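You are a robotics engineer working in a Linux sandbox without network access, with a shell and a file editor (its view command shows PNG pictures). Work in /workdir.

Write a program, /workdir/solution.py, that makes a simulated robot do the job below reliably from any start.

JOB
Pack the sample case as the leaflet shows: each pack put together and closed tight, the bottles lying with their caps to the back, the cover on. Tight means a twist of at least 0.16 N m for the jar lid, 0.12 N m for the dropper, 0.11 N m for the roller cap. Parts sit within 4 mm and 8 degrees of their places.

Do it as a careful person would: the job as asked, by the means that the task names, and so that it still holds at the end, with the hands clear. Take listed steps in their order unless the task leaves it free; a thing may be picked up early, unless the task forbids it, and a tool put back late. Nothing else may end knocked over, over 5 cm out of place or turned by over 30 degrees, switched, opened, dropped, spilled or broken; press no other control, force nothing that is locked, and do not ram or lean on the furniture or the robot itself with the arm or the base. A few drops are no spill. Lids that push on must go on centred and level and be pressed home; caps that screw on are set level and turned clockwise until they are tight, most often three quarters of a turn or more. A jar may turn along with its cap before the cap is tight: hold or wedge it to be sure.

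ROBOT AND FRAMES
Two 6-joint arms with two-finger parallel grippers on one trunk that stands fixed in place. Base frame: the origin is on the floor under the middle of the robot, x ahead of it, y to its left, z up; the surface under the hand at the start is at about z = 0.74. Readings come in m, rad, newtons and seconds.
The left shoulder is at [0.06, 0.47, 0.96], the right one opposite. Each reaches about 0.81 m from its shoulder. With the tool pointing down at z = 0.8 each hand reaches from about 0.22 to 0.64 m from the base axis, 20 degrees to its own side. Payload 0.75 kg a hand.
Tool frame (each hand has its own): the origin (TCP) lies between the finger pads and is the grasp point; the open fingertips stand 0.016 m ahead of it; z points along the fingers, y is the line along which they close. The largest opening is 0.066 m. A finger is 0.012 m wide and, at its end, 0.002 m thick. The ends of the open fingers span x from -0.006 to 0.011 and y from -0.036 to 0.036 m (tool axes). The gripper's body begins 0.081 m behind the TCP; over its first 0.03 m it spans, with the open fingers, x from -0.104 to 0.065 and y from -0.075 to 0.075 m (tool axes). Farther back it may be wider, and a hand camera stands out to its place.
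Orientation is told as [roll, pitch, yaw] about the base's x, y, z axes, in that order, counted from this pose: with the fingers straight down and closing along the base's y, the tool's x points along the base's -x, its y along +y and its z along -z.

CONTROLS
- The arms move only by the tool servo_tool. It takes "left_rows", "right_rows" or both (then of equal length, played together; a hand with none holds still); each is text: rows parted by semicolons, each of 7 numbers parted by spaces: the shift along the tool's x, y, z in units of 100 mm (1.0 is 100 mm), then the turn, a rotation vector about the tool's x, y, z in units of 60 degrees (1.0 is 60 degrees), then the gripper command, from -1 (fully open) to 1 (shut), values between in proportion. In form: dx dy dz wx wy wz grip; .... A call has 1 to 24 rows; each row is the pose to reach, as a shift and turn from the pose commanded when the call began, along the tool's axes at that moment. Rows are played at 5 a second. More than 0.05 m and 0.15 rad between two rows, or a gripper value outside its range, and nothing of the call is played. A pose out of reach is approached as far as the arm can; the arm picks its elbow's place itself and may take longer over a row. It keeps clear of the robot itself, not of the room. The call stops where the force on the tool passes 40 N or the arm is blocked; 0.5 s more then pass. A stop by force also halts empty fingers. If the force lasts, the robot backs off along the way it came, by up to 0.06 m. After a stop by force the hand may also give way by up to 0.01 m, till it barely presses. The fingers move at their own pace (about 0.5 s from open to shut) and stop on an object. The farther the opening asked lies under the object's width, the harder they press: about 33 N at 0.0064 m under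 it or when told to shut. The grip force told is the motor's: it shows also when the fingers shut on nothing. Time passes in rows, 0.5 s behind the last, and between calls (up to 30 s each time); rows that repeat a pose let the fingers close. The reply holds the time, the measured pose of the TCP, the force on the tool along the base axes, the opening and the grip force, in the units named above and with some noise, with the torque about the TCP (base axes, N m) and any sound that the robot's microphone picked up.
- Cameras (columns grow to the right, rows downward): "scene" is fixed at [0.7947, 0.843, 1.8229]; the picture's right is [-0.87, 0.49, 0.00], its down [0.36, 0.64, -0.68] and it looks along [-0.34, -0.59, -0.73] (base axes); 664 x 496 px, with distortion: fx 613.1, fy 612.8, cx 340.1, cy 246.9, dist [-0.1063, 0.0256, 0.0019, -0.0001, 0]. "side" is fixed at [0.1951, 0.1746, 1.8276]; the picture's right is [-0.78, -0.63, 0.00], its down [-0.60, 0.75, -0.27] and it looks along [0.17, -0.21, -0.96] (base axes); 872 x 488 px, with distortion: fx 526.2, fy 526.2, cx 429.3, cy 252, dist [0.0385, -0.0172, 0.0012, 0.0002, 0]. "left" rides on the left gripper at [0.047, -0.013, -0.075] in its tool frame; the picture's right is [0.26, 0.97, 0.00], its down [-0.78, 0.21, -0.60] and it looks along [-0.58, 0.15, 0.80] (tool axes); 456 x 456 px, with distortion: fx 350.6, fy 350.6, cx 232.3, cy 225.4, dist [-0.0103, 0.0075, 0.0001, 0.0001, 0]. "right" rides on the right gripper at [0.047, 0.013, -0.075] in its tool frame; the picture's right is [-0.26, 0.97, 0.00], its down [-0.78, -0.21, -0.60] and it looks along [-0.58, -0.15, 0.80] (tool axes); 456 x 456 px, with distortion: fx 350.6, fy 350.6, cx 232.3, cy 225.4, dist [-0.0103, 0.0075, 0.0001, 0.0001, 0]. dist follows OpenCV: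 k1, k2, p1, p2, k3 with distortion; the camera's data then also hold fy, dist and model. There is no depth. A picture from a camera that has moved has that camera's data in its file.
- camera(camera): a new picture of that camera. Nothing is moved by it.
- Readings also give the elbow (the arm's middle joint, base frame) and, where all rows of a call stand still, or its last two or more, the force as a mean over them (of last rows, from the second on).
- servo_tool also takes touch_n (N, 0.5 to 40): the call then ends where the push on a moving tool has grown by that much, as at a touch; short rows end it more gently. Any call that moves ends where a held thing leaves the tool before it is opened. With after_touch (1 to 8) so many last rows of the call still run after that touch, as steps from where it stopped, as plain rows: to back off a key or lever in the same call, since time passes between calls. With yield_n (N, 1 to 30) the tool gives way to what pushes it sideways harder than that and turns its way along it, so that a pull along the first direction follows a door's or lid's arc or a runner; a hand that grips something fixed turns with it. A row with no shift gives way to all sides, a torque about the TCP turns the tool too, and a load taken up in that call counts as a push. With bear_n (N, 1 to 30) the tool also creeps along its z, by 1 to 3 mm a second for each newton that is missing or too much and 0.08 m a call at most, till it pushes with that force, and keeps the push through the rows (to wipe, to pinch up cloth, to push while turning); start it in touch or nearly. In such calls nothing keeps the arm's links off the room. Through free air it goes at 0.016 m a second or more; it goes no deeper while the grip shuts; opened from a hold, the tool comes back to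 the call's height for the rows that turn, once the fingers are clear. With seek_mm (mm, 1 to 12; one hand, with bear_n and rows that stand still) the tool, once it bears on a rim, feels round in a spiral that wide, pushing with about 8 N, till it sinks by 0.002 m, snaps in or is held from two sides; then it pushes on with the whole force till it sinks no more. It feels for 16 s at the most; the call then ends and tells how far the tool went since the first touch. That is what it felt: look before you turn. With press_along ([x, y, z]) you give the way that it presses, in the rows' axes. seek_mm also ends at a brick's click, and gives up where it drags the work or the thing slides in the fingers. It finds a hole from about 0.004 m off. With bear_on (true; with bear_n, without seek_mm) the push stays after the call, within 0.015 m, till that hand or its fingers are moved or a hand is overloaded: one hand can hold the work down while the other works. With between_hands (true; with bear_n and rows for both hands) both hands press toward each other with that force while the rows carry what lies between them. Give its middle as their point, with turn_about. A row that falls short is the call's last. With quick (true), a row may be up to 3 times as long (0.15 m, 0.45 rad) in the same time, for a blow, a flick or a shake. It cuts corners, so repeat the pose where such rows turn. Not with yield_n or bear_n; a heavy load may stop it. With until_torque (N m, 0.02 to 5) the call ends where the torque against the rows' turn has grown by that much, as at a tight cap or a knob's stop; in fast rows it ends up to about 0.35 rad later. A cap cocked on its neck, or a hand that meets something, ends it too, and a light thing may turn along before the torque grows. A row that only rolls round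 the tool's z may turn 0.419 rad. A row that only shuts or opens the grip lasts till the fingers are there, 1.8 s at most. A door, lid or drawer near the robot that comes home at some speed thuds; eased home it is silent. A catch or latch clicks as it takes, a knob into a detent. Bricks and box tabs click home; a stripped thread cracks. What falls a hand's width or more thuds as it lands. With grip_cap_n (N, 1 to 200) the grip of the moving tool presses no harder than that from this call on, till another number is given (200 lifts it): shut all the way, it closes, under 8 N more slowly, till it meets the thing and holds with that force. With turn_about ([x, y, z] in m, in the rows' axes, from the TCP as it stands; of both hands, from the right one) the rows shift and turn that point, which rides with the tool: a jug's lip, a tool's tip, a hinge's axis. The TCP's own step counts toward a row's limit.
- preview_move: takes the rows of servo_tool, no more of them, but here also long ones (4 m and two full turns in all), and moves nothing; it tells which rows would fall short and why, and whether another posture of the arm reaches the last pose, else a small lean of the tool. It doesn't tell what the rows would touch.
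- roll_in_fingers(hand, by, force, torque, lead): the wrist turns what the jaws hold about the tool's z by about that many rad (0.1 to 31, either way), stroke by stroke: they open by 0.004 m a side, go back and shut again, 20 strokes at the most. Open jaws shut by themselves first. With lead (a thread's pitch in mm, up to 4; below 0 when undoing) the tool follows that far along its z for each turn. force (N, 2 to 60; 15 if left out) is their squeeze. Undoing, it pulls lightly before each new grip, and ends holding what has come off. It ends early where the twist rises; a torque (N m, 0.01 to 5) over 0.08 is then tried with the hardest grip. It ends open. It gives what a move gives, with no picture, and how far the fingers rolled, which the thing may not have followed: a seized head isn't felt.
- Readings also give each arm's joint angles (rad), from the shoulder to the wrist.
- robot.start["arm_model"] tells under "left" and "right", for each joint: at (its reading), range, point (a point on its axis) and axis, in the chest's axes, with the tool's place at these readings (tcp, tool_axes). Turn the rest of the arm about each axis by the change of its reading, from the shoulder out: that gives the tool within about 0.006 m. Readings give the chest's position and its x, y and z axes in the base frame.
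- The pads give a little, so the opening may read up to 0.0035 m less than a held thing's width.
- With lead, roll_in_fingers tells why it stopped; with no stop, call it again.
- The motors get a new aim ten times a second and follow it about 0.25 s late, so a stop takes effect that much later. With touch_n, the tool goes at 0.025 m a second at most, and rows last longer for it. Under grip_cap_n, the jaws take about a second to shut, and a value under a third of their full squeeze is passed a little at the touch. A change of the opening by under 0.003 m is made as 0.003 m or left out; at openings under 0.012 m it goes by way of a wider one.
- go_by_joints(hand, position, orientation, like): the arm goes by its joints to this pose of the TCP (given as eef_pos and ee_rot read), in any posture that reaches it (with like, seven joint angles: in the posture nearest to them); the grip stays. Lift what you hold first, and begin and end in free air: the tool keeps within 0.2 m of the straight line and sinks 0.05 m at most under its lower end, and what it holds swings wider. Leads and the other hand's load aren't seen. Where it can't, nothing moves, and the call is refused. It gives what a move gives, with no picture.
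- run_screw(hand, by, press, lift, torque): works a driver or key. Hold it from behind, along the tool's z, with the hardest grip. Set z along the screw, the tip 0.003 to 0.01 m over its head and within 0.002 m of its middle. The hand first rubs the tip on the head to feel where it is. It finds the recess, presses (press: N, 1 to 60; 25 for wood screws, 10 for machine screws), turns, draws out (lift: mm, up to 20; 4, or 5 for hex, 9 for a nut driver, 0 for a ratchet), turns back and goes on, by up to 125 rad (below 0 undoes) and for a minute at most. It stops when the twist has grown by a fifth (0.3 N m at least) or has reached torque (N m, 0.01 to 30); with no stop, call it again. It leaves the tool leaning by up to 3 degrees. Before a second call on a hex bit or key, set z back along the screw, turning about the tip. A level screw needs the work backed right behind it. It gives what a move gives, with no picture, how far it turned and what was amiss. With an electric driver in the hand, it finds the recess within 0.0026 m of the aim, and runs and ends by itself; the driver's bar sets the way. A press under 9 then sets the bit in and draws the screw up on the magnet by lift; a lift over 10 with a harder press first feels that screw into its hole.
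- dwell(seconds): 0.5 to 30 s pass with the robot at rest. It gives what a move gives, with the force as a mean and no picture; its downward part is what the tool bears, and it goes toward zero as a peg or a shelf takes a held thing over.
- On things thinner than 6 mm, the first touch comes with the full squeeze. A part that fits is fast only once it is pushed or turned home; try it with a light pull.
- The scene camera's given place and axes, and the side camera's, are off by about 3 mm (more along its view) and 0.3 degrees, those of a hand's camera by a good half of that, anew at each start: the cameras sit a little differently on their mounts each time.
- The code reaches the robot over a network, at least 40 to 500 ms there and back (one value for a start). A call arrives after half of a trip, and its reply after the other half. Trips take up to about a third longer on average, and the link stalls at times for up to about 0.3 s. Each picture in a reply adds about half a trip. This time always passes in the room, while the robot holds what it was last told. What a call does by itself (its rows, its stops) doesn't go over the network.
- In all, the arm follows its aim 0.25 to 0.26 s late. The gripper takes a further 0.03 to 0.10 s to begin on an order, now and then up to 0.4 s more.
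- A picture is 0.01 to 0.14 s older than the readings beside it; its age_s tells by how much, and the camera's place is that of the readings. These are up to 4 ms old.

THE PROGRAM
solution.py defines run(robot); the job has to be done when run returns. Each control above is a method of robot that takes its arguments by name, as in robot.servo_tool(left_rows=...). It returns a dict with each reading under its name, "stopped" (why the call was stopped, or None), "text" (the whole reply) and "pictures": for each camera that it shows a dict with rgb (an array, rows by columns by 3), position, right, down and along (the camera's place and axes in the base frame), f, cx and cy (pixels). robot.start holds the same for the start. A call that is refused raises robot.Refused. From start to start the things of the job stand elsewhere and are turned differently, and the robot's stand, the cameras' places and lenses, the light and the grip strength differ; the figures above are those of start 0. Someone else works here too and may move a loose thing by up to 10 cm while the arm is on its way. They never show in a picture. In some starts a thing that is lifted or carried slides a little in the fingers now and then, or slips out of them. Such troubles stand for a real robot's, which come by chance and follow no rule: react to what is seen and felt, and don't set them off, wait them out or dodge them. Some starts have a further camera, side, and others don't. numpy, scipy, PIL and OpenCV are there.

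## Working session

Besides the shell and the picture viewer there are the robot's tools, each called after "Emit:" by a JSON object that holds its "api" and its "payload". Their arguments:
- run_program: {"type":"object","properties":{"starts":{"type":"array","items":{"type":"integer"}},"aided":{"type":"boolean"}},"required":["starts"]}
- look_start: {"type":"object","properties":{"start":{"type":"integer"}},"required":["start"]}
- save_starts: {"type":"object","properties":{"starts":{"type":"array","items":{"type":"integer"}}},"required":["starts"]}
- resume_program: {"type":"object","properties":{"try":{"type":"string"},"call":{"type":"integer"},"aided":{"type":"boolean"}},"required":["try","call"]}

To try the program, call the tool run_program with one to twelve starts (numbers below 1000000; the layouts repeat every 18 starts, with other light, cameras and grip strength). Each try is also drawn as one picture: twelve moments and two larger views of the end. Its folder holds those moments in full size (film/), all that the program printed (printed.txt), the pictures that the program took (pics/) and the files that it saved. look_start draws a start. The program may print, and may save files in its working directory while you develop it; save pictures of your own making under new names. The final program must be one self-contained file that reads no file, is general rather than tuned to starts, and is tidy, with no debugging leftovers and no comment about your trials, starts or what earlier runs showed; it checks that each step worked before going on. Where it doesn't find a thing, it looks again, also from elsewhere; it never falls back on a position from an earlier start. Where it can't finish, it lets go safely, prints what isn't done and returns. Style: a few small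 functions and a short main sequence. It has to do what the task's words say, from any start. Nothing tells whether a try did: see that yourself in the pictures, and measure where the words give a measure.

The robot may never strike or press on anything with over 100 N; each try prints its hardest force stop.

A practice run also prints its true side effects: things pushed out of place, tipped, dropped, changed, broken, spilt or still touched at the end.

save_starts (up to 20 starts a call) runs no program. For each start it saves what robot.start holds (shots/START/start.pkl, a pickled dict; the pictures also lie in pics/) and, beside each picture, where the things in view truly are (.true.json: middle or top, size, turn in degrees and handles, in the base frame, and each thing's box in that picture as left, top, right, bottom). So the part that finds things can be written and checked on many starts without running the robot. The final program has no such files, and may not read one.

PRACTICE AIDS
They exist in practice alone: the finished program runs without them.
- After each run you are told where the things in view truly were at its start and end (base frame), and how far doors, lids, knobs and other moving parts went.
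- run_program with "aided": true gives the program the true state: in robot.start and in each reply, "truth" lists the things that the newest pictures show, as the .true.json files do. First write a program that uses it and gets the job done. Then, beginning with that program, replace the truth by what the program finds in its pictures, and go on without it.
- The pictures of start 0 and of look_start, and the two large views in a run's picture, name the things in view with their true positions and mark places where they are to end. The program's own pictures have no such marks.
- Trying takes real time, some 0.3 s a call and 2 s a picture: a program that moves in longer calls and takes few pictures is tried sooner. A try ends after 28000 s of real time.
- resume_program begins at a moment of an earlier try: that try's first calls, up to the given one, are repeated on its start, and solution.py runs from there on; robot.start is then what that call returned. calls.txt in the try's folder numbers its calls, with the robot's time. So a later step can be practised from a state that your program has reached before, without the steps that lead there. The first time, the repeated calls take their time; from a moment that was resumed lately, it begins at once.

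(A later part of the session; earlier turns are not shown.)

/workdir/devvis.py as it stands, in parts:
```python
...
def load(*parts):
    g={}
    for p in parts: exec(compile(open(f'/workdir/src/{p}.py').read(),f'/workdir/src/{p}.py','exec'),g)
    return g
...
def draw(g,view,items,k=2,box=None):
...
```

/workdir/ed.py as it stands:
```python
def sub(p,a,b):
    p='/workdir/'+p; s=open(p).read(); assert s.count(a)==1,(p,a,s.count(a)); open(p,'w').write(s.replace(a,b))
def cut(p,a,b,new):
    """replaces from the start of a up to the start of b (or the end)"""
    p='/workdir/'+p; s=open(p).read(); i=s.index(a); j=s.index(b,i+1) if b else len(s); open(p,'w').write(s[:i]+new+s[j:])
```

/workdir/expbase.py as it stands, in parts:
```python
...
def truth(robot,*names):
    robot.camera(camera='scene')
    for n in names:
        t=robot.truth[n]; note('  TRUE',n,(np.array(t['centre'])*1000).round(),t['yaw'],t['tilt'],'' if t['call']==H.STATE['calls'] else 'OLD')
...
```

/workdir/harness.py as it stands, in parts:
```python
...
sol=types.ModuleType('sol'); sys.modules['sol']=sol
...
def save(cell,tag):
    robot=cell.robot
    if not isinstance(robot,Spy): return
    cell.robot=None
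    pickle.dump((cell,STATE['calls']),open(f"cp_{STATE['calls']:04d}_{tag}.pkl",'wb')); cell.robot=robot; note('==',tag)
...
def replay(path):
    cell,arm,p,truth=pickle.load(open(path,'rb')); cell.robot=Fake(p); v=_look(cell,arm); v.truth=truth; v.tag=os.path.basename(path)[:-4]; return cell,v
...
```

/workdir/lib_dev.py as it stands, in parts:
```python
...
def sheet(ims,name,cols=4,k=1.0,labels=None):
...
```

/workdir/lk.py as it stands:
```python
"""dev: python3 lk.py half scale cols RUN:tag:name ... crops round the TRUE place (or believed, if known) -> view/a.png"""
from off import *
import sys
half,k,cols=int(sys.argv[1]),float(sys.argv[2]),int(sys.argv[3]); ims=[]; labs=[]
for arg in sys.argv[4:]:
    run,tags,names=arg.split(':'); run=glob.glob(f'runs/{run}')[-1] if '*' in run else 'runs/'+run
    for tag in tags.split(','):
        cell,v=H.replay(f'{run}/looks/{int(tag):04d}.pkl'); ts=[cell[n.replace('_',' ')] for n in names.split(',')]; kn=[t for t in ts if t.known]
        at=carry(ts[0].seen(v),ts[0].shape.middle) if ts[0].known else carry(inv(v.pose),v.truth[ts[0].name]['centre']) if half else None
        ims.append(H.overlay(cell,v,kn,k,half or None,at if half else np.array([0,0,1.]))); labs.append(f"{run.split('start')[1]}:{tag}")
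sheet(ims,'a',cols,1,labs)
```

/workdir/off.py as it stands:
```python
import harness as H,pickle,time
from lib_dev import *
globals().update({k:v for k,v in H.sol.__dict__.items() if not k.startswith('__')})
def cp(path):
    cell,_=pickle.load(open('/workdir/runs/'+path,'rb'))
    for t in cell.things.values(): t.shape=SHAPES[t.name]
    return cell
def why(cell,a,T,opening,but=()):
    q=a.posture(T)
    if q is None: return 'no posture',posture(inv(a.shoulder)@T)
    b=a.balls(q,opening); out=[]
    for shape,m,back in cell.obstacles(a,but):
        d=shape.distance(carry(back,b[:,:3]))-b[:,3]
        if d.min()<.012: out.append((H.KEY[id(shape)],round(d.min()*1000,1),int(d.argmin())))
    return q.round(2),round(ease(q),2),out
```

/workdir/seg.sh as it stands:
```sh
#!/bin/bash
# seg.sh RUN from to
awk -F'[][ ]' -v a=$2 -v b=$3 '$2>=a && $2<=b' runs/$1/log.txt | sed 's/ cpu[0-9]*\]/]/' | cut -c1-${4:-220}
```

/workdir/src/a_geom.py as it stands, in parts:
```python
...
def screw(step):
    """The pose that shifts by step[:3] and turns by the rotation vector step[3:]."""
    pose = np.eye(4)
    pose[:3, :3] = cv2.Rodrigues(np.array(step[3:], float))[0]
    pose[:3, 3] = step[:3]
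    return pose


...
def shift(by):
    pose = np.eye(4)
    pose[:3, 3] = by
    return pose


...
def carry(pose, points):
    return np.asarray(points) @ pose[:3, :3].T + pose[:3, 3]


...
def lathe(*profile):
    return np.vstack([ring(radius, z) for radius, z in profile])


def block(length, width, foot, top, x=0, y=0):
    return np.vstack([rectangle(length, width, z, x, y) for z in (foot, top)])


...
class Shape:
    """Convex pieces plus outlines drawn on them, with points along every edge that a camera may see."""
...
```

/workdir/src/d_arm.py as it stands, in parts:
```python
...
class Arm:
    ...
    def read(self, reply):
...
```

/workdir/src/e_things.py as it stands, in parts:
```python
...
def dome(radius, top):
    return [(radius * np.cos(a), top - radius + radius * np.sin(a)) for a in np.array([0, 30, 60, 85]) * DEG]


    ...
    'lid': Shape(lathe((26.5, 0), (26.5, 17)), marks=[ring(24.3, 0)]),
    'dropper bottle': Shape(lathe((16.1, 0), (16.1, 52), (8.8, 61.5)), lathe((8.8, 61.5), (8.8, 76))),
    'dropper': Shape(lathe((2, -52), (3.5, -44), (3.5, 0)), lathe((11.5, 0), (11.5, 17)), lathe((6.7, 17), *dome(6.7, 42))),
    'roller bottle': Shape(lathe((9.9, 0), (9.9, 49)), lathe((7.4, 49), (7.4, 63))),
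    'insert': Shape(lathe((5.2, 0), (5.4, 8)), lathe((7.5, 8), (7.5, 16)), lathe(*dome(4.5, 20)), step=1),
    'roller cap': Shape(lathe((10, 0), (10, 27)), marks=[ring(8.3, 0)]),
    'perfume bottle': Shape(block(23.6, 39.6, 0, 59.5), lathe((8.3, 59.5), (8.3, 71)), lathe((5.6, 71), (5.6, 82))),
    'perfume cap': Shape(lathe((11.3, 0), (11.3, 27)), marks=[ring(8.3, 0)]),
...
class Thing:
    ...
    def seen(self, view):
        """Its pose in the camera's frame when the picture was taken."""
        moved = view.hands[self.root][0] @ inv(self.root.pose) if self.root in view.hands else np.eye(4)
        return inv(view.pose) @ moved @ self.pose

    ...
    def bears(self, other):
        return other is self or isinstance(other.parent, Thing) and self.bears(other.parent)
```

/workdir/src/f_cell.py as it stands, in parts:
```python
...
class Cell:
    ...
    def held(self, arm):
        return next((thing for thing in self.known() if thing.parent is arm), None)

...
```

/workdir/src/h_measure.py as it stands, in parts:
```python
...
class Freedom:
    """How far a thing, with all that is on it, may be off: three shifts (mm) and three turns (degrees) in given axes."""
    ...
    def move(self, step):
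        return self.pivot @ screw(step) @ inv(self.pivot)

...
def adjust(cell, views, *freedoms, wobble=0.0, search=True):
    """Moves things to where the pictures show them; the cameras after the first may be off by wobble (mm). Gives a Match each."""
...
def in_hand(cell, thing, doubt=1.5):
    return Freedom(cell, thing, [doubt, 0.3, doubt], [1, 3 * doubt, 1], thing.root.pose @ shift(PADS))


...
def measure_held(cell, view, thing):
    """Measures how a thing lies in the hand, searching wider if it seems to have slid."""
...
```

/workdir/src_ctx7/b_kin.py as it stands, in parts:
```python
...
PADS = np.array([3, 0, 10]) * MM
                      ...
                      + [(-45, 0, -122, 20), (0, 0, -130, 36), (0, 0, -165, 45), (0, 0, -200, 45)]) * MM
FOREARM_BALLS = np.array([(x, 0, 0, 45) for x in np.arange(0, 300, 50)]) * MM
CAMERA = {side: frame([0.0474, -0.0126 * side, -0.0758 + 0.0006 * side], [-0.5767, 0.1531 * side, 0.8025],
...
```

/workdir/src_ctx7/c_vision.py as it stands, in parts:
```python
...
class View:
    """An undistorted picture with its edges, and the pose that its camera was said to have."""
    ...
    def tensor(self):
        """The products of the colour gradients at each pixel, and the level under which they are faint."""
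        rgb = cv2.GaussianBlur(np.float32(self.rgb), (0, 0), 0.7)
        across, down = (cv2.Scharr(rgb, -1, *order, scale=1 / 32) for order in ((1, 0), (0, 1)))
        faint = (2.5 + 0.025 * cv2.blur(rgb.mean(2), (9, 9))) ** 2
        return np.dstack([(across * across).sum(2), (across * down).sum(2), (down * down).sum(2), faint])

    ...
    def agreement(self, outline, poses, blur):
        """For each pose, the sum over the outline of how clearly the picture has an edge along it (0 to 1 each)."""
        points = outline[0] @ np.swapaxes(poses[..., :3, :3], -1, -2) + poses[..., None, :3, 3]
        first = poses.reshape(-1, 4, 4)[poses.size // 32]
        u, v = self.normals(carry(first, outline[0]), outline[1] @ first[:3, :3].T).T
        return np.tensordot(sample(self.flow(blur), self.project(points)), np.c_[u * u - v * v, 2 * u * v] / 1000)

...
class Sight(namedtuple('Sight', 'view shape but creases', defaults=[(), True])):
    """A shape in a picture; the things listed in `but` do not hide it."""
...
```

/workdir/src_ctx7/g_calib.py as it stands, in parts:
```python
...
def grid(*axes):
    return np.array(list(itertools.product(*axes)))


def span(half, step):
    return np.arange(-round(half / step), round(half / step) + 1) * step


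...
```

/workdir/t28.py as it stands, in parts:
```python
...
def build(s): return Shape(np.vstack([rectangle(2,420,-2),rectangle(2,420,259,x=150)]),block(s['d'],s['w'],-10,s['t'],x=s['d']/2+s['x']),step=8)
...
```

View /workdir/view/a.png

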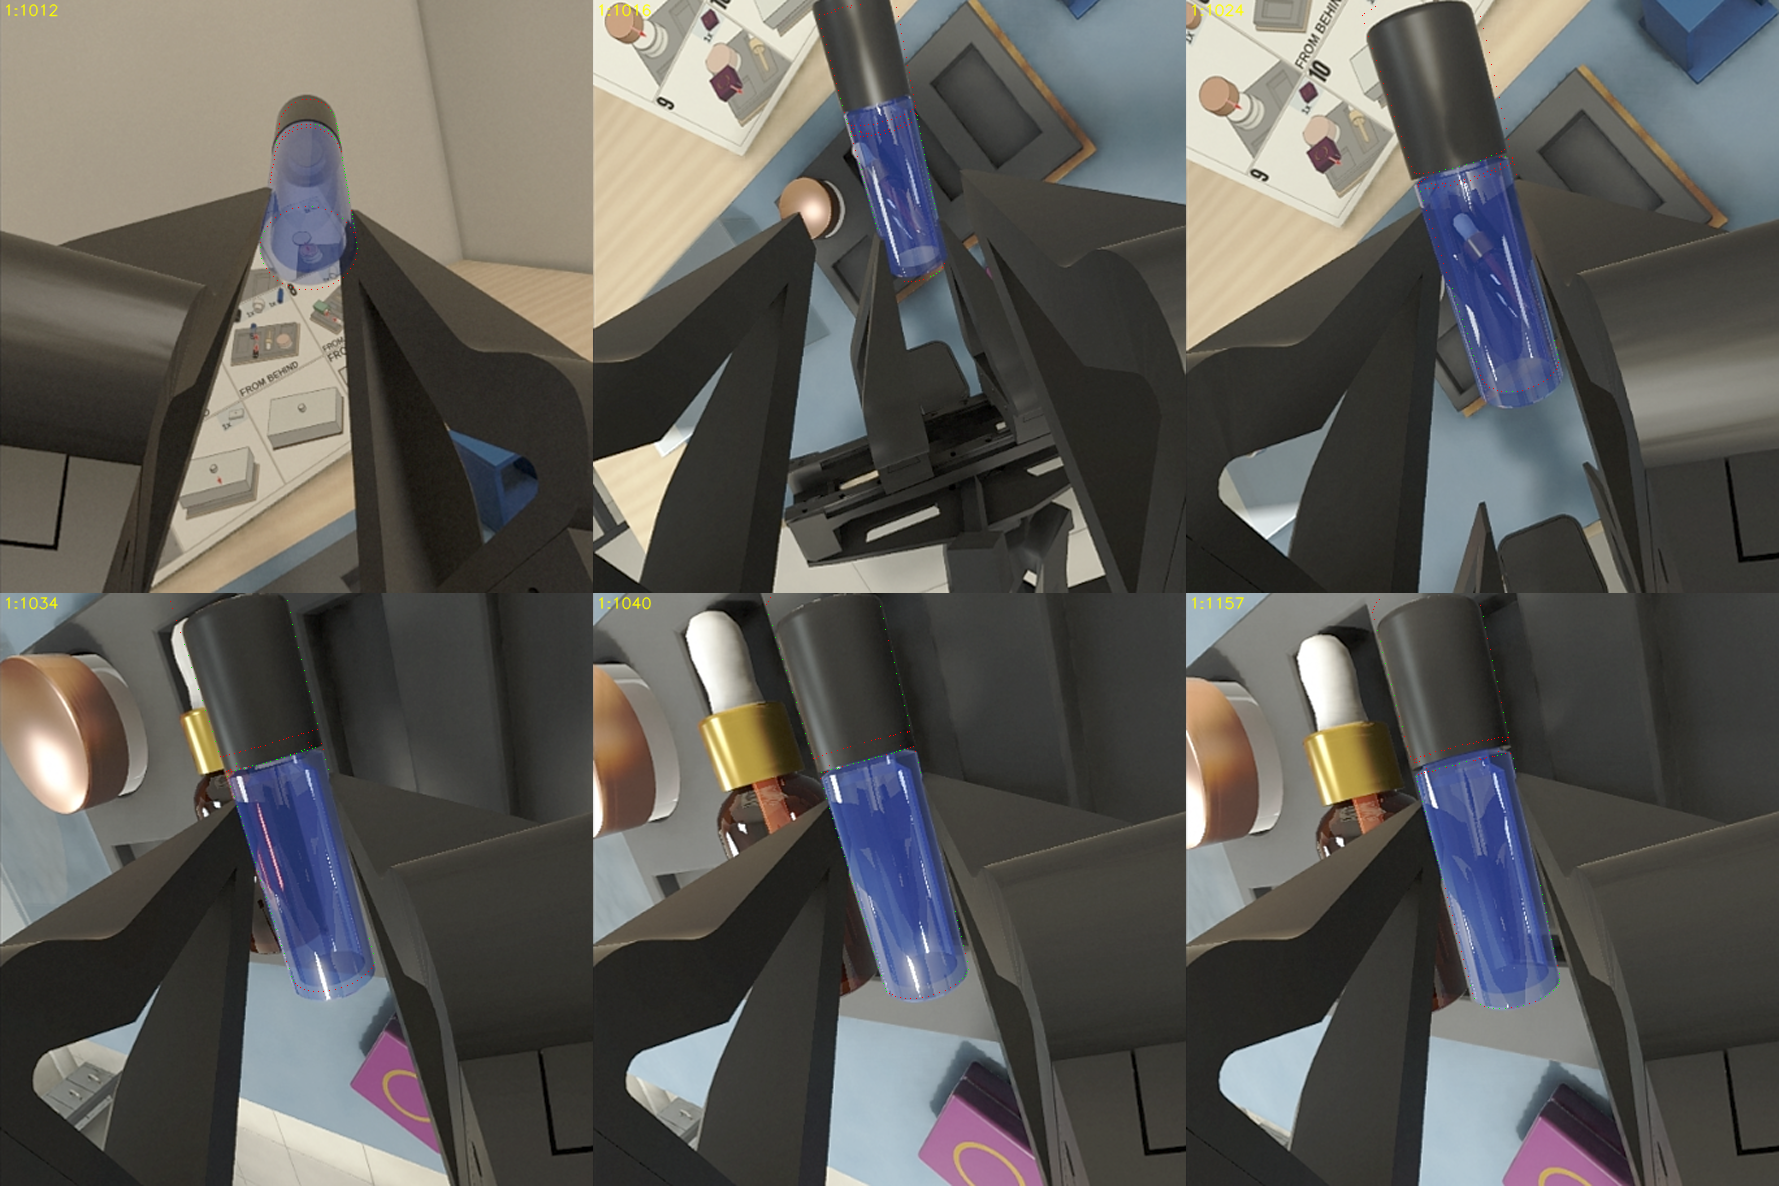

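```bash
cd /workdir; python3 - <<'EOF'
from off import *
cell,v=H.replay('runs/041_start1/looks/1040.pkl')
for n,t in v.truth.items(): print(n,np.array(t['size'])*1000,t['centre'],t['yaw'],t['tilt'], (np.ptp(SHAPES[n].corners,axis=0)*1000).round(1) if n in SHAPES else '')
print(t.keys())
EOF
cat dims.py | head -40; cat devvis.py | head -40
```

```text
jar [51. 51. 32.] [0.577, 0.105, 0.778] -166.0 0 [52.4 52.4 32. ]
cup [46. 46. 28.] [0.577, 0.105, 0.781] -141.0 0 [48. 48. 28.]
liner [46. 46.  8.] [0.577, 0.106, 0.793] 163.0 0 [47.2 47.2  8. ]
dropper bottle [32. 32. 76.] [0.529, 0.038, 0.779] 91.0 90 [32.2 32.2 76. ]
roller bottle [20. 20. 63.] [0.531, -0.005, 0.787] -89.0 90 [19.8 19.8 63. ]
perfume bottle [40. 24. 82.] [0.521, -0.47, 0.752] 23.0 90 [23.6 39.6 82. ]
compact [46. 46. 18.] [0.413, 0.006, 0.759] 146.0 0 [45.2 45.2 18. ]
cover [248. 152.  74.] [0.557, 0.31, 0.787] -90.0 0 [248.  152.   74.3]
lid [53. 53. 17.] [0.577, 0.105, 0.793] -87.0 0 [53. 53. 17.]
dropper [23. 23. 94.] [0.549, 0.038, 0.779] 91.0 90 [23. 23. 94.]
insert [15. 15. 20.] [0.565, -0.005, 0.787] 90.0 90 [15. 15. 20.]
roller cap [20. 20. 27.] [0.566, -0.005, 0.787] -90.0 90 [20. 20. 27.]
perfume cap [23. 23. 27.] [0.356, -0.32, 0.763] 159.0 0 [22.6 22.6 27. ]
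board [880. 320.  10.] [0.502, 0.02, 0.745] -90.0 0 [320. 880.  10.]
case [254. 158.  26.] [0.545, 0.021, 0.763] -89.0 0 [158. 254.  26.]
hanger [60. 64. 64.] [0.587, -0.18, 0.782] -90.0 0 [64.  60.  64.5]
sample case leaflet [420. 193. 265.] [0.819, -0.034, 0.873] -81.0 0 
dict_keys(['name', 'centre', 'size', 'yaw', 'tilt', 'foot_top_z', 'call'])
"""dev: fits shape sizes to the close looks"""
from data import *
import sys
H.sol.note=lambda *a:None
B={'hanger':(lambda s:Shape(block(s['bl'],s['bw'],0,s['bh']),*[block(s['wl'],3,s['bh'],s['z']-s['th'],y=k*s['wy']) for k in(1,-1)],block(s['tl'],s['tw'],s['z']-s['th'],s['z']),step=3),dict(bl=64,bw=60,bh=3,wl=44,wy=27.5,tl=48,tw=60,th=3,z=64)),
 'cover':(lambda s:Shape(block(s['l'],s['w'],0,s['h']),lathe((s['r'],s['h']),(s['r'],s['z'])),clear=True,step=4),dict(l=248,w=152,h=56,r=11.5,z=74)),
 'jar':(lambda s:Shape(lathe((s['R'],0),(s['R'],s['sh'])),lathe((s['n'],s['sh']),(s['n'],s['z'])),marks=[ring(s['i'],s['z']),ring(s['f'],s['fz'])],clear=True),dict(R=26.2,sh=22,n=23.8,z=32,i=21.3,f=21,fz=4.5))}
name=sys.argv[1]; build,s=B[name]; sets=[]
for r in runs()[::2]:
    cell,views,true,close,scene=dataset(r)
    for n in true: cell[n].put(true[n])
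    t=cell[name]; t.shape=build(s)
    vs=close(name)+sorted([v for v in views if v.inside(v.project(carry(inv(v.pose),t.middle)),30)],key=lambda v:norm(v.pose[:3,3]-t.middle))[:2]
    if angle(t.pose[:3,2],Z)>.03: continue
    adjust(cell,vs,resting(cell,t,2)); adjust(cell,vs,resting(cell,t,1,.3),search=False)
    for v in vs:
        cell.furnish(v); seen=t.seen(v); f=fit([Sight(v,t.shape,[t])],lambda x:[screw(x)@seen],[.001,.001,0,0,0,0],(3,2,2))
        for k in range(1): v.tens=None
        sets.append((v,screw(f.x)@seen,t))
View.tensor=lru_cache(100)(View.tensor.__wrapped__)
def score(s):
    sh=build(s); m=c=0
    for v,T,t in sets:
        o=v.outline(sh,T,[t]); m+=v.edges(o,T,1.5)[1].sum(); c+=len(o[0])
    return m/c
for it in range(2):
    for k in s:
        c=[(score({**s,k:s[k]+d}),round(s[k]+d,2)) for d in ((-2,-1,0,1,2) if it==0 else (-.6,-.3,0,.3,.6))]; s[k]=max(c)[1]
        if it==0: print(k,[(round(a,3),b) for a,b in c])
print(s,score(s))
import sys
from lib_dev import *
def load(*parts):
    g={}
    for p in parts: exec(compile(open(f'/workdir/src/{p}.py').read(),f'/workdir/src/{p}.py','exec'),g)
    return g
np.set_printoptions(suppress=True,linewidth=200)
def draw(g,view,items,k=2,box=None):
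    im=cv2.resize(gam(view.rgb,.7),None,fx=k,fy=k,interpolation=cv2.INTER_CUBIC)
    for shape,pose,*rest in items:
        o=view.outline(shape,pose,rest[0] if rest else ())
        if not len(o[0]): continue
        uv=view.project(g['carry'](pose,o[0])); off,w,*_=view.edges(o,pose,2)
        for (u,v),a in zip(uv,w):
            x,y=int(round((u+.5)*k-.5)),int(round((v+.5)*k-.5)); r=1 if k>1.5 else 0
            im[y:y+1+r,x:x+1+r]=(0,255,0) if a>0.3 else (255,0,0)
    if box is not None:
        u,v,h=box; im=cv2.getRectSubPix(im,(int(2*h*k),int(2*h*k)),(float(round(u*k)),float(round(v*k))))
    return im
from scipy.spatial import cKDTree
def shape_rates(build,s,keys):
    base=build(s); D={}
    for k in keys:
        s2=dict(s); s2[k]+=1e-2; b=build(s2)
        d,i=cKDTree(b.points).query(base.points); dd=(b.points[i]-base.points)/1e-2; dd[d>5e-5]=0; D[k]=dd
    return base,np.stack([D[k] for k in keys],-1),cKDTree(base.points)
```

```bash
cd /workdir; cat > fitpack.py <<'EOF'
"""dev: fits the profile of a held pack to the in-hand looks: python3 fitpack.py name runglob"""
from off import *
import sys,glob
H.sol.note=lambda *a:None
B={'roller bottle':(lambda s:{'roller bottle':(Shape(lathe((s['R']-s['c'],0),(s['R'],s['c']),(s['R'],s['sh']-s['d']),(s['R']-s['d'],s['sh'])),lathe((7.4,s['sh']),(7.4,63))),0),
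    'roller cap':(Shape(lathe((s['cr'],0),(s['cr'],s['ch']-s['e']),(s['cr']-s['e'],s['ch']))),s['foot'])},dict(R=9.9,c=0.5,sh=51,d=0.5,cr=10,ch=27,e=1,foot=52)),
 'dropper bottle':(lambda s:{'dropper bottle':(Shape(lathe((s['R']-s['c'],0),(s['R'],s['c']),(s['R'],s['sh']),(s['mr'],s['mz']),(8.8,s['nz'])),lathe((8.8,s['nz']),(8.8,76))),0),
    'dropper':(Shape(lathe((s['cr'],0),(s['cr'],s['ch'])),lathe((s['br'],s['ch']),*dome(s['br'],s['top']))),s['foot'])},dict(R=16.1,c=0.5,sh=52,mr=13,mz=57,nz=61.5,cr=11.5,ch=17,br=6.7,top=42,foot=62)),
 'perfume bottle':(lambda s:{'perfume bottle':(Shape(block(s['t'],s['w'],0,s['sh']),lathe((8.3,s['sh']),(8.3,71))),0),
    'perfume cap':(Shape(lathe((s['cr'],0),(s['cr'],s['ch']-s['e']),(s['cr']-s['e'],s['ch']))),s['foot'])},dict(t=23.6,w=39.6,sh=59.5,cr=11.3,ch=27,e=0.5,foot=60.5))}
name=sys.argv[1]; build,s=B[name]; sets=[]
for f in sorted(sum((glob.glob(f'runs/{g}/looks/*.pkl') for g in sys.argv[2:]),[])):
    cell,arm,_,_=pickle.load(open(f,'rb')); t=cell[name]
    if t.known and t.parent is arm and arm and any(p.tight for p in cell.on(t) if p.name!='insert') and abs(t.local[2,2])<.8:
        cell,v=H.replay(f); t=cell[name]; v.blockers=[b for b in v.blockers if not(isinstance(b[0],Thing) and t.bears(b[0]))]; sets.append([v,t.seen(v),inv(v.arm.mount),f[-16:]])
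print(len(sets)); View.tensor=lru_cache(100)(View.tensor.__wrapped__)
def sights(v,parts):
    return [Sight(v,sh) for sh,_ in parts.values()]
def refit(s,reaches):
    parts=build(s); m=c=0; out=[]
    for v,T,tool,_ in sets:
        base=list(v.blockers); P=tool@shift(PADS)
        v.blockers=base+[(k,sh,T@shift(Z*z*MM),-.3*MM) for k,(sh,z) in parts.items()]
        f=fit([Sight(v,sh,[k]) for k,(sh,z) in parts.items()],lambda x:[P@screw(x)@inv(P)@T@shift(Z*z*MM) for _,z in parts.values()],[.003,.001,.003,.02,.1,.02],reaches)
        v.blockers=base; out.append(P@screw(f.x)@inv(P)@T); m+=f.match.sum(); c+=f.count.sum()
    return m/c,out
for k in range(3):
    sc,out=refit(s,(12,10,8,6,4,3,2))
    for r,o in zip(sets,out): r[1]=o
print(sc)
for it in range(2):
    for k in s:
        c=[(refit({**s,k:s[k]+d},(4,3,2,1.5))[0],round(s[k]+d,2)) for d in ((-1,-.5,0,.5,1) if it==0 else (-.3,0,.3)) if s[k]+d>.05]; s[k]=max(c)[1]
        if it==0: print(k,[(round(a,3),b) for a,b in c])
        for r,o in zip(sets,refit(s,(4,3,2,1.5))[1]): r[1]=o
print(s,refit(s,(2,1.5))[0])
from devvis import draw
sheet([draw(H.sol.__dict__,v,[(sh,T@shift(Z*z*MM)) for sh,z in build(s).values()],1.6) for v,T,_,_ in sets[::max(1,len(sets)//3)][:3]],'a',3,1)
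EOF
time python3 fitpack.py 'roller bottle' '041_*'
```

```text
10
0.48376749523587675
R [(np.float64(0.32), 8.9), (np.float64(0.318), 9.4), (np.float64(0.416), 9.9), (np.float64(0.388), 10.4), (np.float64(0.327), 10.9)]
c [(np.float64(0.417), 0.5), (np.float64(0.422), 1.0), (np.float64(0.428), 1.5)]
sh [(np.float64(0.339), 50), (np.float64(0.345), 50.5), (np.float64(0.431), 51), (np.float64(0.384), 51.5), (np.float64(0.484), 52)]
d [(np.float64(0.491), 0.5), (np.float64(0.496), 1.0), (np.float64(0.485), 1.5)]
cr [(np.float64(0.332), 9), (np.float64(0.39), 9.5), (np.float64(0.49), 10), (np.float64(0.479), 10.5), (np.float64(0.348), 11)]
ch [(np.float64(0.458), 26), (np.float64(0.527), 26.5), (np.float64(0.494), 27), (np.float64(0.454), 27.5), (np.float64(0.471), 28)]
e [(np.float64(0.53), 0.5), (np.float64(0.525), 1), (np.float64(0.516), 1.5), (np.float64(0.513), 2)]
foot [(np.float64(0.358), 51), (np.float64(0.511), 51.5), (np.float64(0.537), 52), (np.float64(0.407), 52.5), (np.float64(0.37), 53)]
{'R': 9.9, 'c': 1.5, 'sh': 52, 'd': 1.0, 'cr': 10, 'ch': 26.5, 'e': 0.8, 'foot': 52} 0.5418135433748297
real	0m10.137s
user	0m9.901s
sys	0m0.176s
```

View /workdir/view/a.png

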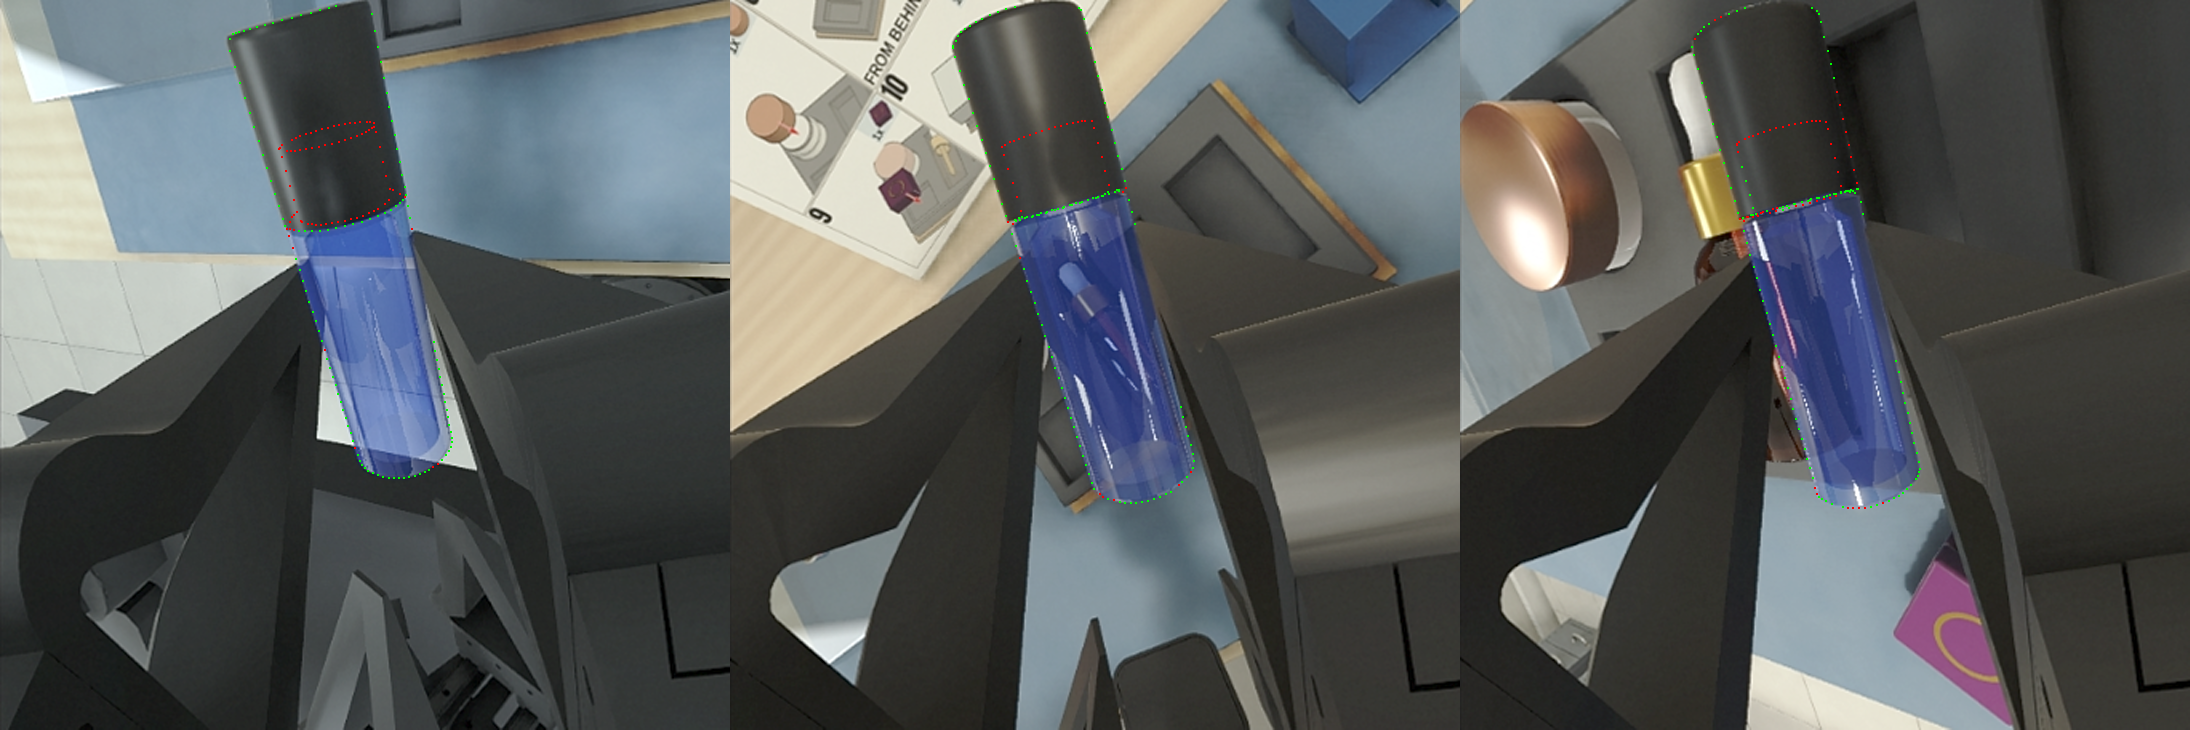

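```bash
cd /workdir; sed -i 's/\[(round(a,3),b) for a,b in c\]/[(round(float(a),2),b) for a,b in c]/' fitpack.py; python3 fitpack.py 'dropper bottle' '041_*' | tail -1; cp view/a.png view/b.png;  python3 fitpack.py 'perfume bottle' '041_*' | tail -1; python3 -c "
from PIL import Image
a,b=Image.open('view/a.png'),Image.open('view/b.png'); c=Image.new('RGB',(a.width,a.height*2)); c.paste(a,(0,0)); c.paste(b,(0,a.height)); c.resize((1640,1094)).save('view/a.png')"
```

```text
{'R': 16.6, 'c': 0.8, 'sh': 52.5, 'mr': 14, 'mz': 58.3, 'nz': 61.8, 'cr': 11.5, 'ch': 16.8, 'br': 7.0, 'top': 41.3, 'foot': 62} 0.5340070321111818
{'t': 22.3, 'w': 39.6, 'sh': 60.0, 'cr': 11.3, 'ch': 27.5, 'e': 0.5, 'foot': 60.5} 0.44169791892363675
```

View /workdir/view/a.png

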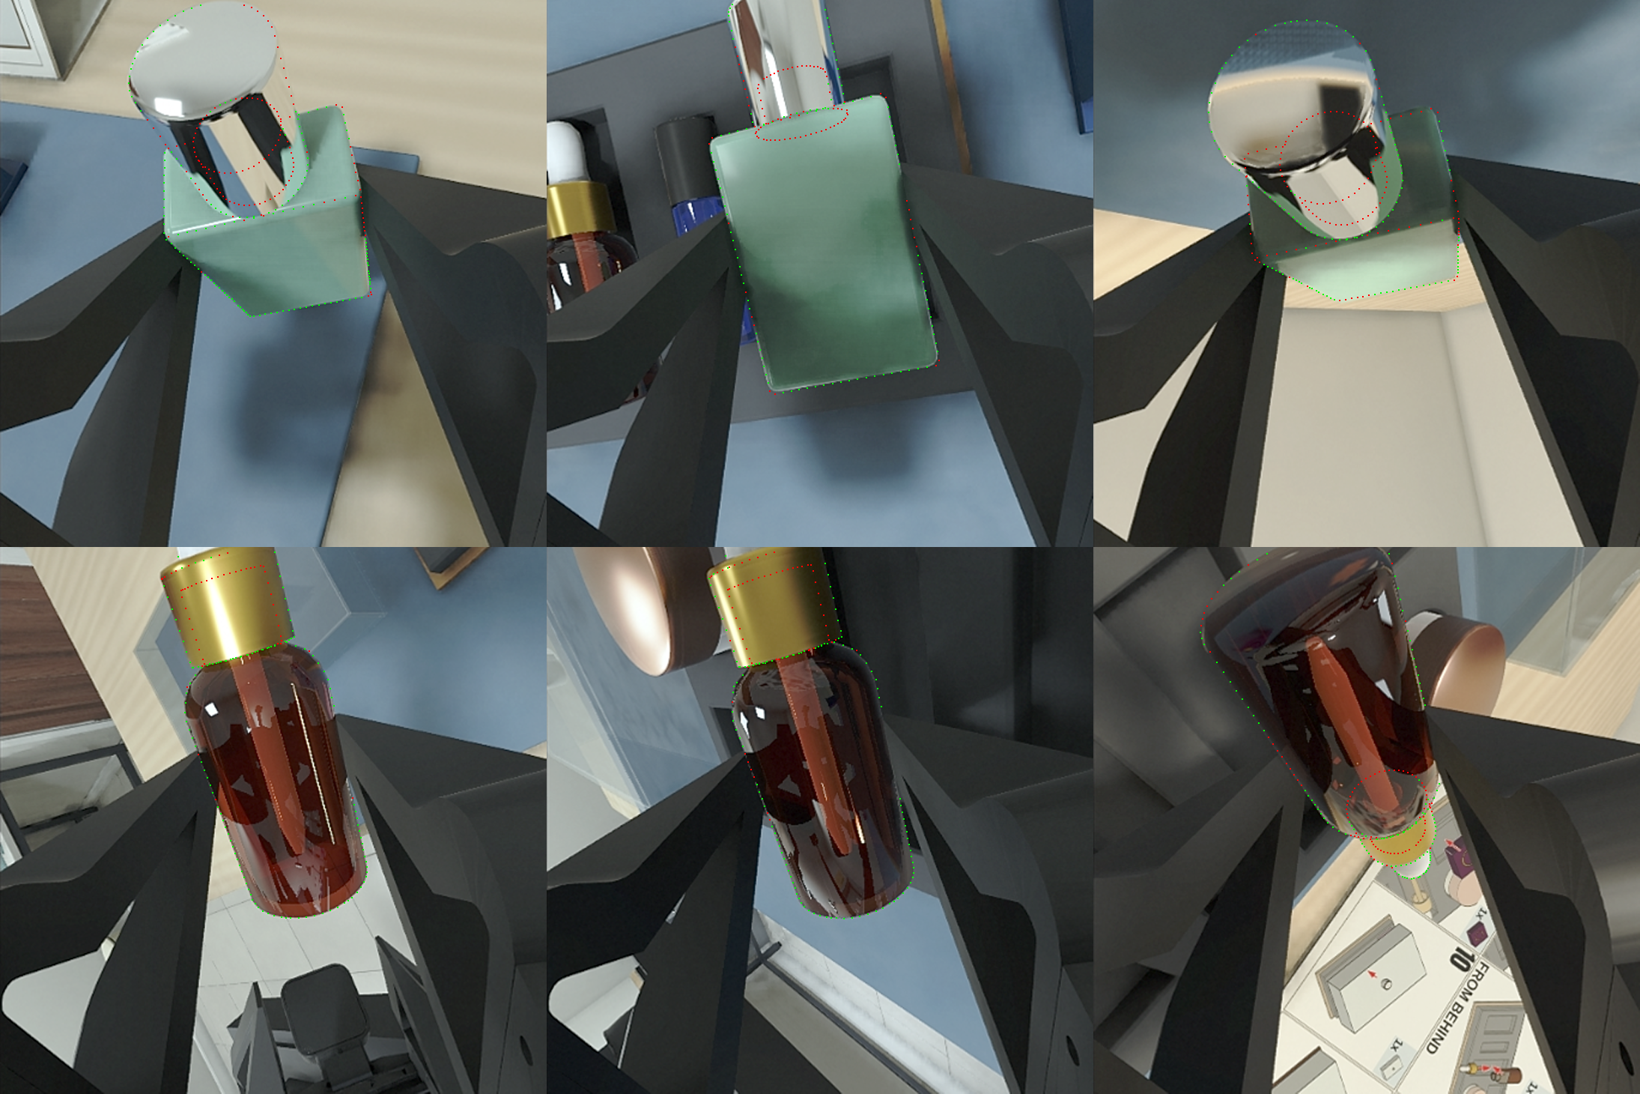

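```bash
cd /workdir; python3 - <<'EOF'
from ed import *
sub('src/e_things.py',"Shape(lathe((16.1, 0), (16.1, 52), (8.8, 61.5)), lathe((8.8, 61.5), (8.8, 76)))","Shape(lathe((16.2, 0), (16.2, 52.5), (13.7, 58.2), (8.8, 61.8)), lathe((8.8, 61.8), (8.8, 76)))")
sub('src/e_things.py',"Shape(lathe((9.9, 0), (9.9, 49)), lathe((7.4, 49), (7.4, 63)))","Shape(lathe((8.8, 0), (9.9, 1.2), (9.9, 50.3), (8.2, 52)), lathe((7.4, 52), (7.4, 63)))")
sub('src/e_things.py',"'roller cap': Shape(lathe((10, 0), (10, 27)),","'roller cap': Shape(lathe((10, 0), (10, 26.4)),")
sub('src/e_things.py',"block(23.6, 39.6, 0, 59.5), lathe((8.3, 59.5)","block(23, 39.4, 0.2, 59.8), lathe((8.3, 59.8)")
sub('src/b_kin.py',"FOREARM_BALLS = np.array([(x, 0, 0, 45) for x in np.arange(0, 300, 50)]) * MM","FOREARM_BALLS = np.array([(0, 0, 0, 95)] + [(x, 0, 0, 45) for x in np.arange(50, 300, 50)]) * MM")
EOF
cat > bheld.py <<'EOF'
"""dev: in-hand measurement bench: python3 bheld.py runglob [patch.py]"""
from off import *
import sys,glob,collections
H.sol.note=lambda *a:None
if len(sys.argv)>2: exec(open(sys.argv[2]).read(),H.sol.__dict__)
S=H.sol; R=pickle.load(open('/tmp/ref.pkl','rb')) if glob.glob('/tmp/ref.pkl') else {}
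res=collections.defaultdict(list); t0=time.time(); rng=np.random.default_rng(0)
for f in sorted(glob.glob(f'runs/{sys.argv[1]}/looks/*.pkl')):
    cell,arm,_,_=pickle.load(open(f,'rb'))
    if not arm or not cell.held(arm): continue
    cell,v=H.replay(f); t=cell.held(v.arm); L=t.local; P=shift(PADS)
    def jog(L,k): return P@screw(rng.normal(0,1,6)*[.0015,.0003,.0015,.01,.05,.01]*k)@inv(P)@L
    if f not in R:
        c=[]
        for k in range(12):
            t.local=jog(L,k>0); S.adjust(cell,[v],S.in_hand(cell,t,3),search=k%3==0); m,=S.adjust(cell,[v],S.in_hand(cell,t,1.5),search=False); c.append((m.evidence,m.share,t.local))
        R[f]=max(c,key=lambda r:r[0])
    ev,share,ref=R[f]; out=[]
    for k in range(3):
        t.local=L if k==0 else jog(ref,1); S.measure_held(cell,v,t); sk=t.shape.skin
        a,b=(carry(l,[[0,0,0],t.shape.middle*2*Z]) for l in(t.local,ref)); out.append(norm(a-b,axis=1).max()*1000)
    res[t.name+('+'if len(cell.on(t))>1 else'')].append((share,*out))
pickle.dump(R,open('/tmp/ref.pkl','wb'))
for n,r in res.items():
    r=np.array(r); print(f'{n:16}',len(r),'share',np.percentile(r[:,0],[0,50]).round(2),'err 50/90/100',np.percentile(r[:,1:],[50,90,100]).round(1),'>1.5mm',(r[:,1:]>1.5).sum())
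print('all',np.mean(np.vstack(list(res.values()))[:,1:]>1.5),time.time()-t0)
EOF
rm -f /tmp/ref.pkl; python3 bheld.py '041_*'
```

```text
jar              9 share [0.27 0.49] err 50/90/100 [0.2 0.7 2.2] >1.5mm 1
cup              9 share [0.72 0.74] err 50/90/100 [0.4 0.9 2.3] >1.5mm 1
liner            9 share [0.79 0.85] err 50/90/100 [0.2 0.3 0.6] >1.5mm 0
lid              9 share [0.59 0.66] err 50/90/100 [0.2 0.7 3.2] >1.5mm 2
jar+             16 share [0.19 0.27] err 50/90/100 [0.9 5.  7.2] >1.5mm 21
dropper          38 share [0.41 0.55] err 50/90/100 [0.9 2.8 5.2] >1.5mm 29
dropper bottle+  12 share [0.37 0.51] err 50/90/100 [0.9 2.4 8.1] >1.5mm 11
insert           8 share [0.37 0.56] err 50/90/100 [0.6 1.1 3.4] >1.5mm 2
roller cap       6 share [0.58 0.64] err 50/90/100 [0.2 0.8 0.9] >1.5mm 0
roller bottle+   16 share [0.49 0.6 ] err 50/90/100 [ 0.4  5.3 11.1] >1.5mm 12
perfume cap      6 share [0.48 0.56] err 50/90/100 [0.7 1.  1.4] >1.5mm 0
perfume bottle+  10 share [0.42 0.48] err 50/90/100 [0.7 2.5 4.4] >1.5mm 10
compact          8 share [0.54 0.61] err 50/90/100 [0.6 1.3 2.5] >1.5mm 2
cover            6 share [0.51 0.54] err 50/90/100 [2.3 6.  6.7] >1.5mm 14
perfume bottle   2 share [0.47 0.49] err 50/90/100 [2.  3.  3.6] >1.5mm 4
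dropper bottle   2 share [0.59 0.61] err 50/90/100 [0.2 0.6 0.9] >1.5mm 0
all 0.21887550200803213 424.0534784793854
```

```bash
cd /workdir; cat > /tmp/pa.py <<'EOF'
def _search(self, views, fine=MM):
    sizes = np.repeat([fine, 1.5 * fine / self.thing.shape.radius], 3)
    axes = [span(2.5 * spread, size) if spread > size else [0] for spread, size in zip(self.spread, sizes)]
    shifts, scored = grid(*axes[:3]), []
    for turned in grid(*axes[3:]):
        score = -0.5 * ((shifts / self.spread[:3]) ** 2).sum(1) - 0.5 * ((turned / self.spread[3:]) ** 2).sum()
        for sight, seen, local in (row for view in views for row in self.sights(view)):
            poses = np.repeat([seen @ self.move([0, 0, 0, *turned]) @ local], len(shifts), 0)
            outline = sight.outline(poses[0])
            poses[:, :3, 3] += shifts @ (seen @ self.pivot)[:3, :3].T
            score += sight.view.agreement(outline, poses, 2.0 if self.thing.root is sight.view.arm else 1.2)
        scored.append((score.max(), *shifts[score.argmax()], *turned))
    return np.array(max(scored)[1:])
Freedom.search=_search
EOF
cat > /tmp/pb.py <<'EOF'
def measure_held(cell, view, thing):
    start, tries = thing.local, []
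    for doubt, search in ((1.5, False), (1.5, True), (4.5, True)):
        thing.local = start
        adjust(cell, [view], in_hand(cell, thing, doubt), search=search)
        match, = adjust(cell, [view], in_hand(cell, thing), search=False)
        tries.append((match.evidence - 0.1 * doubt, thing.local))
    thing.local = max(tries, key=lambda row: row[0])[1]
EOF
cat /tmp/pa.py /tmp/pb.py > /tmp/pc.py
(python3 bheld.py '041_*' /tmp/pa.py > /tmp/a.txt &  python3 bheld.py '041_*' /tmp/pb.py > /tmp/b.txt; wait); paste <(cut -c1-16,37- /tmp/a.txt) <(cut -c37- /tmp/b.txt); tail -qn1 /tmp/a.txt /tmp/b.txt
```

```text
Still running in the background as job /tmp/bash_jobs.1000/57a95b189b3f (pid 8532).
```

```bash
cat /tmp/bash_jobs.1000/57a95b189b3f/stdout
```

```text
jar              err 50/90/100 [0.3 2.3 4.3] >1.5mm 6	 err 50/90/100 [0.1 0.3 1.3] >1.5mm 0
cup              err 50/90/100 [0.4 0.8 2. ] >1.5mm 1	 err 50/90/100 [0.2 0.5 1.1] >1.5mm 0
liner            err 50/90/100 [0.3 0.4 0.6] >1.5mm 0	 err 50/90/100 [0.1 0.3 0.5] >1.5mm 0
lid              err 50/90/100 [0.2 2.  3.6] >1.5mm 4	 err 50/90/100 [0.1 0.3 0.8] >1.5mm 0
jar+            ] err 50/90/100 [1.3 5.3 7.2] >1.5mm 24	] err 50/90/100 [0.3 5.2 7. ] >1.5mm 15
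dropper         ] err 50/90/100 [1.  3.2 5.2] >1.5mm 33	] err 50/90/100 [0.6 1.4 8.9] >1.5mm 10
dropper bottle+ ] err 50/90/100 [ 0.8  2.  14.9] >1.5mm 9	] err 50/90/100 [0.3 1.2 4.4] >1.5mm 3
insert           err 50/90/100 [0.7 1.9 3.4] >1.5mm 3	 err 50/90/100 [0.5 2.9 3.8] >1.5mm 5
roller cap       err 50/90/100 [0.6 1.  1.1] >1.5mm 0	 err 50/90/100 [0.3 0.5 0.6] >1.5mm 0
roller bottle+  ] err 50/90/100 [ 0.4  3.1 11.1] >1.5mm 10	] err 50/90/100 [0.1 1.3 7. ] >1.5mm 5
perfume cap      err 50/90/100 [0.7 1.1 3. ] >1.5mm 1	 err 50/90/100 [0.5 0.9 1.1] >1.5mm 0
perfume bottle+ ] err 50/90/100 [0.5 2.2 4.2] >1.5mm 8	] err 50/90/100 [0.2 2.1 5.4] >1.5mm 5
compact          err 50/90/100 [0.7 1.5 2.4] >1.5mm 4	 err 50/90/100 [0.3 1.1 2.2] >1.5mm 1
cover            err 50/90/100 [2.7 6.1 6.6] >1.5mm 14	 err 50/90/100 [2.2 6.  7.4] >1.5mm 12
perfume bottle   err 50/90/100 [1.5 2.7 2.8] >1.5mm 3	 err 50/90/100 [1.6 3.1 3.2] >1.5mm 3
dropper bottle   err 50/90/100 [0.2 0.3 0.4] >1.5mm 0	 err 50/90/100 [0.  0.1 0.1] >1.5mm 0
all 0.240963855433557	3631
all 0.24096385542168675 166.4560990333557
all 0.11847389558232932 633.641898393631
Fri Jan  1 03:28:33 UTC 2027
```

```bash
cd /workdir; ./seg.sh 041_start1 1368 1443 | grep -v "^.*adjust ('[^c]" | tail -22; ./seg.sh 041_start0 1225 1269 | tail -14; ls runs/041_start1/looks | tail -5;  ls runs/041_start0/looks | tail -5; ls -l --time-style=full-iso runs/041_start0/cp_0112* runs/041_start[01]/log.txt | cut -c30-
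```

```text
[1377 2164s]   adjust ('case', [0.0, 0.2, -0.0, 0.0, -0.0, -0.2], 0.42) [391, 0, 0, 0, 106, 47, 43, 40, 0, 33, 85, 23, 61]
[1380 2169s]   adjust ('cover', [0.2, 0.1, -0.0, 0.0, -0.0, 0.1], 0.29) [215]
[1380 2169s] grasp cover left 1.639 [-0.12, 0.45, 0.16, -0.61, 0.72, -1.74]
[1383 2173s]   adjust ('cover', [0.6, -0.2, 0.0, -0.0, 0.0, 0.1], 0.39) [121]
[1383 2173s]     true? cover d=[-3.1, -3.2, -0.2] tilt 0/0
[1387 2178s]   closed on cover 23.0 [-0.53, 0.77, 0.21]
[1390 2180s]   adjust ('cover', [-1.0, -0.1, 1.4, -0.5, -5.6, -0.4], 0.32) [65]
[1390 2180s]   adjust ('cover', [-1.4, -0.1, 2.1, -0.2, -5.6, -0.1], 0.34) [66]
[1394 2208s]   adjust ('cover', [-0.2, 0.1, 0.3, -0.5, 0.4, -0.5], 0.39) [62]
[1394 2208s]   adjust ('case', [0.3, 1.1, 0.0, -0.0, -0.0, -0.1], 0.18) [251, 0, 0, 0, 0, 67, 8, 31, 0, 38, 102, 36, 120]
[1400 2216s]   adjust ('cover', [0.3, -0.1, 0.0, -0.2, 0.3, -0.2], 0.4) [68]
[1400 2216s]   adjust ('cover', [-0.0, -0.0, -0.2, -0.3, 0.5, -0.3], 0.4) ('case', [-0.0, 0.1, 0.8, 0.0, -0.0, 0.0], 0.16) [61, 62, 272, 0, 0, 0, 0, 64, 8, 45, 0, 49, 105, 35, 126, 273, 0, 0, 0, 0, 65, 8, 44, 0, 45, 103,
[1400 2216s]     true? cover d=[-5.6, -1.7, -2.4] tilt 0/6 case d=[-4.0, -2.1, 0.9] tilt 0/0
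[1405 2227s]     lowered [0.12, 0.73, -4.07] 44.07
[1416 2238s]     lowered [-1.62, 1.63, -5.0] 24.61
[1420 2242s]     lowered [-1.87, 0.75, -5.56] 21.333
[1424 2246s]     lowered [0.17, 2.24, -4.89] 18.792
[1429 2251s]     lowered [-1.51, 0.18, -6.39] 17.286
[1437 2259s]     lowered [-0.41, -0.4, -3.26] 3.261
[1442 2264s]   adjust ('cover', [-0.1, -0.5, -0.4, 0.0, -0.0, 0.1], 0.29) [109]
[1442 2264s]     true? cover d=[-3.1, -2.1, 0.2] tilt 0/0
[1443 2269s] END left: []
[1259 2229s]   said servo_tool ['hardest press of base, trunk or arm so far: 49 N', 'stops so far: 1'] 
[1260 2230s]   said servo_tool ['hardest press of base, trunk or arm so far: 49 N', 'stops so far: 1'] 
[1261 2231s]   said servo_tool ['hardest press of base, trunk or arm so far: 49 N', 'stops so far: 1'] 
[1262 2232s]   said servo_tool ['hardest press of base, trunk or arm so far: 49 N', 'stops so far: 1'] 
[1263 2233s]   said servo_tool ['hardest press of base, trunk or arm so far: 49 N', 'stops so far: 1'] 
[1263 2233s]     lowered [-1.55, 0.71, -4.59] 4.59
[1264 2234s]   said servo_tool ['hardest press of base, trunk or arm so far: 49 N', 'stops so far: 1'] 
[1265 2236s]   said servo_tool ['hardest press of base, trunk or arm so far: 49 N', 'stops so far: 1'] 
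[1266 2237s]   said servo_tool ['hardest press of base, trunk or arm so far: 49 N', 'stops so far: 1'] 
[1267 2238s]   said dwell ['hardest press of base, trunk or arm so far: 49 N', 'stops so far: 1'] 
[1268 2238s]   adjust ('cover', [0.2, 0.6, -0.6, -0.0, -0.0, 0.1], 0.29) [100]
[1268 2238s]     true? cover d=[4.7, -1.9, 0.2] tilt 0/0
[1269 2244s]   said servo_tool ['hardest press of base, trunk or arm so far: 49 N', 'stops so far: 1'] 
[1269 2244s] END left: []
1383.pkl
1390.pkl
1394.pkl
1400.pkl
1442.pkl
1227.pkl
1234.pkl
1238.pkl
1244.pkl
1268.pkl
70 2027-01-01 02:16:29.868451023 +0000 runs/041_start0/cp_0112_surveyed.pkl
13 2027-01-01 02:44:41.757687030 +0000 runs/041_start0/log.txt
60 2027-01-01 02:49:09.281876622 +0000 runs/041_start1/log.txt
```

```bash
cd /workdir; python3 lk.py 0 1.3 3 041_start1:1383,1390,1400:cover,case 041_start0:1227,1234,1244:cover,case
```

```text
(no output)
```

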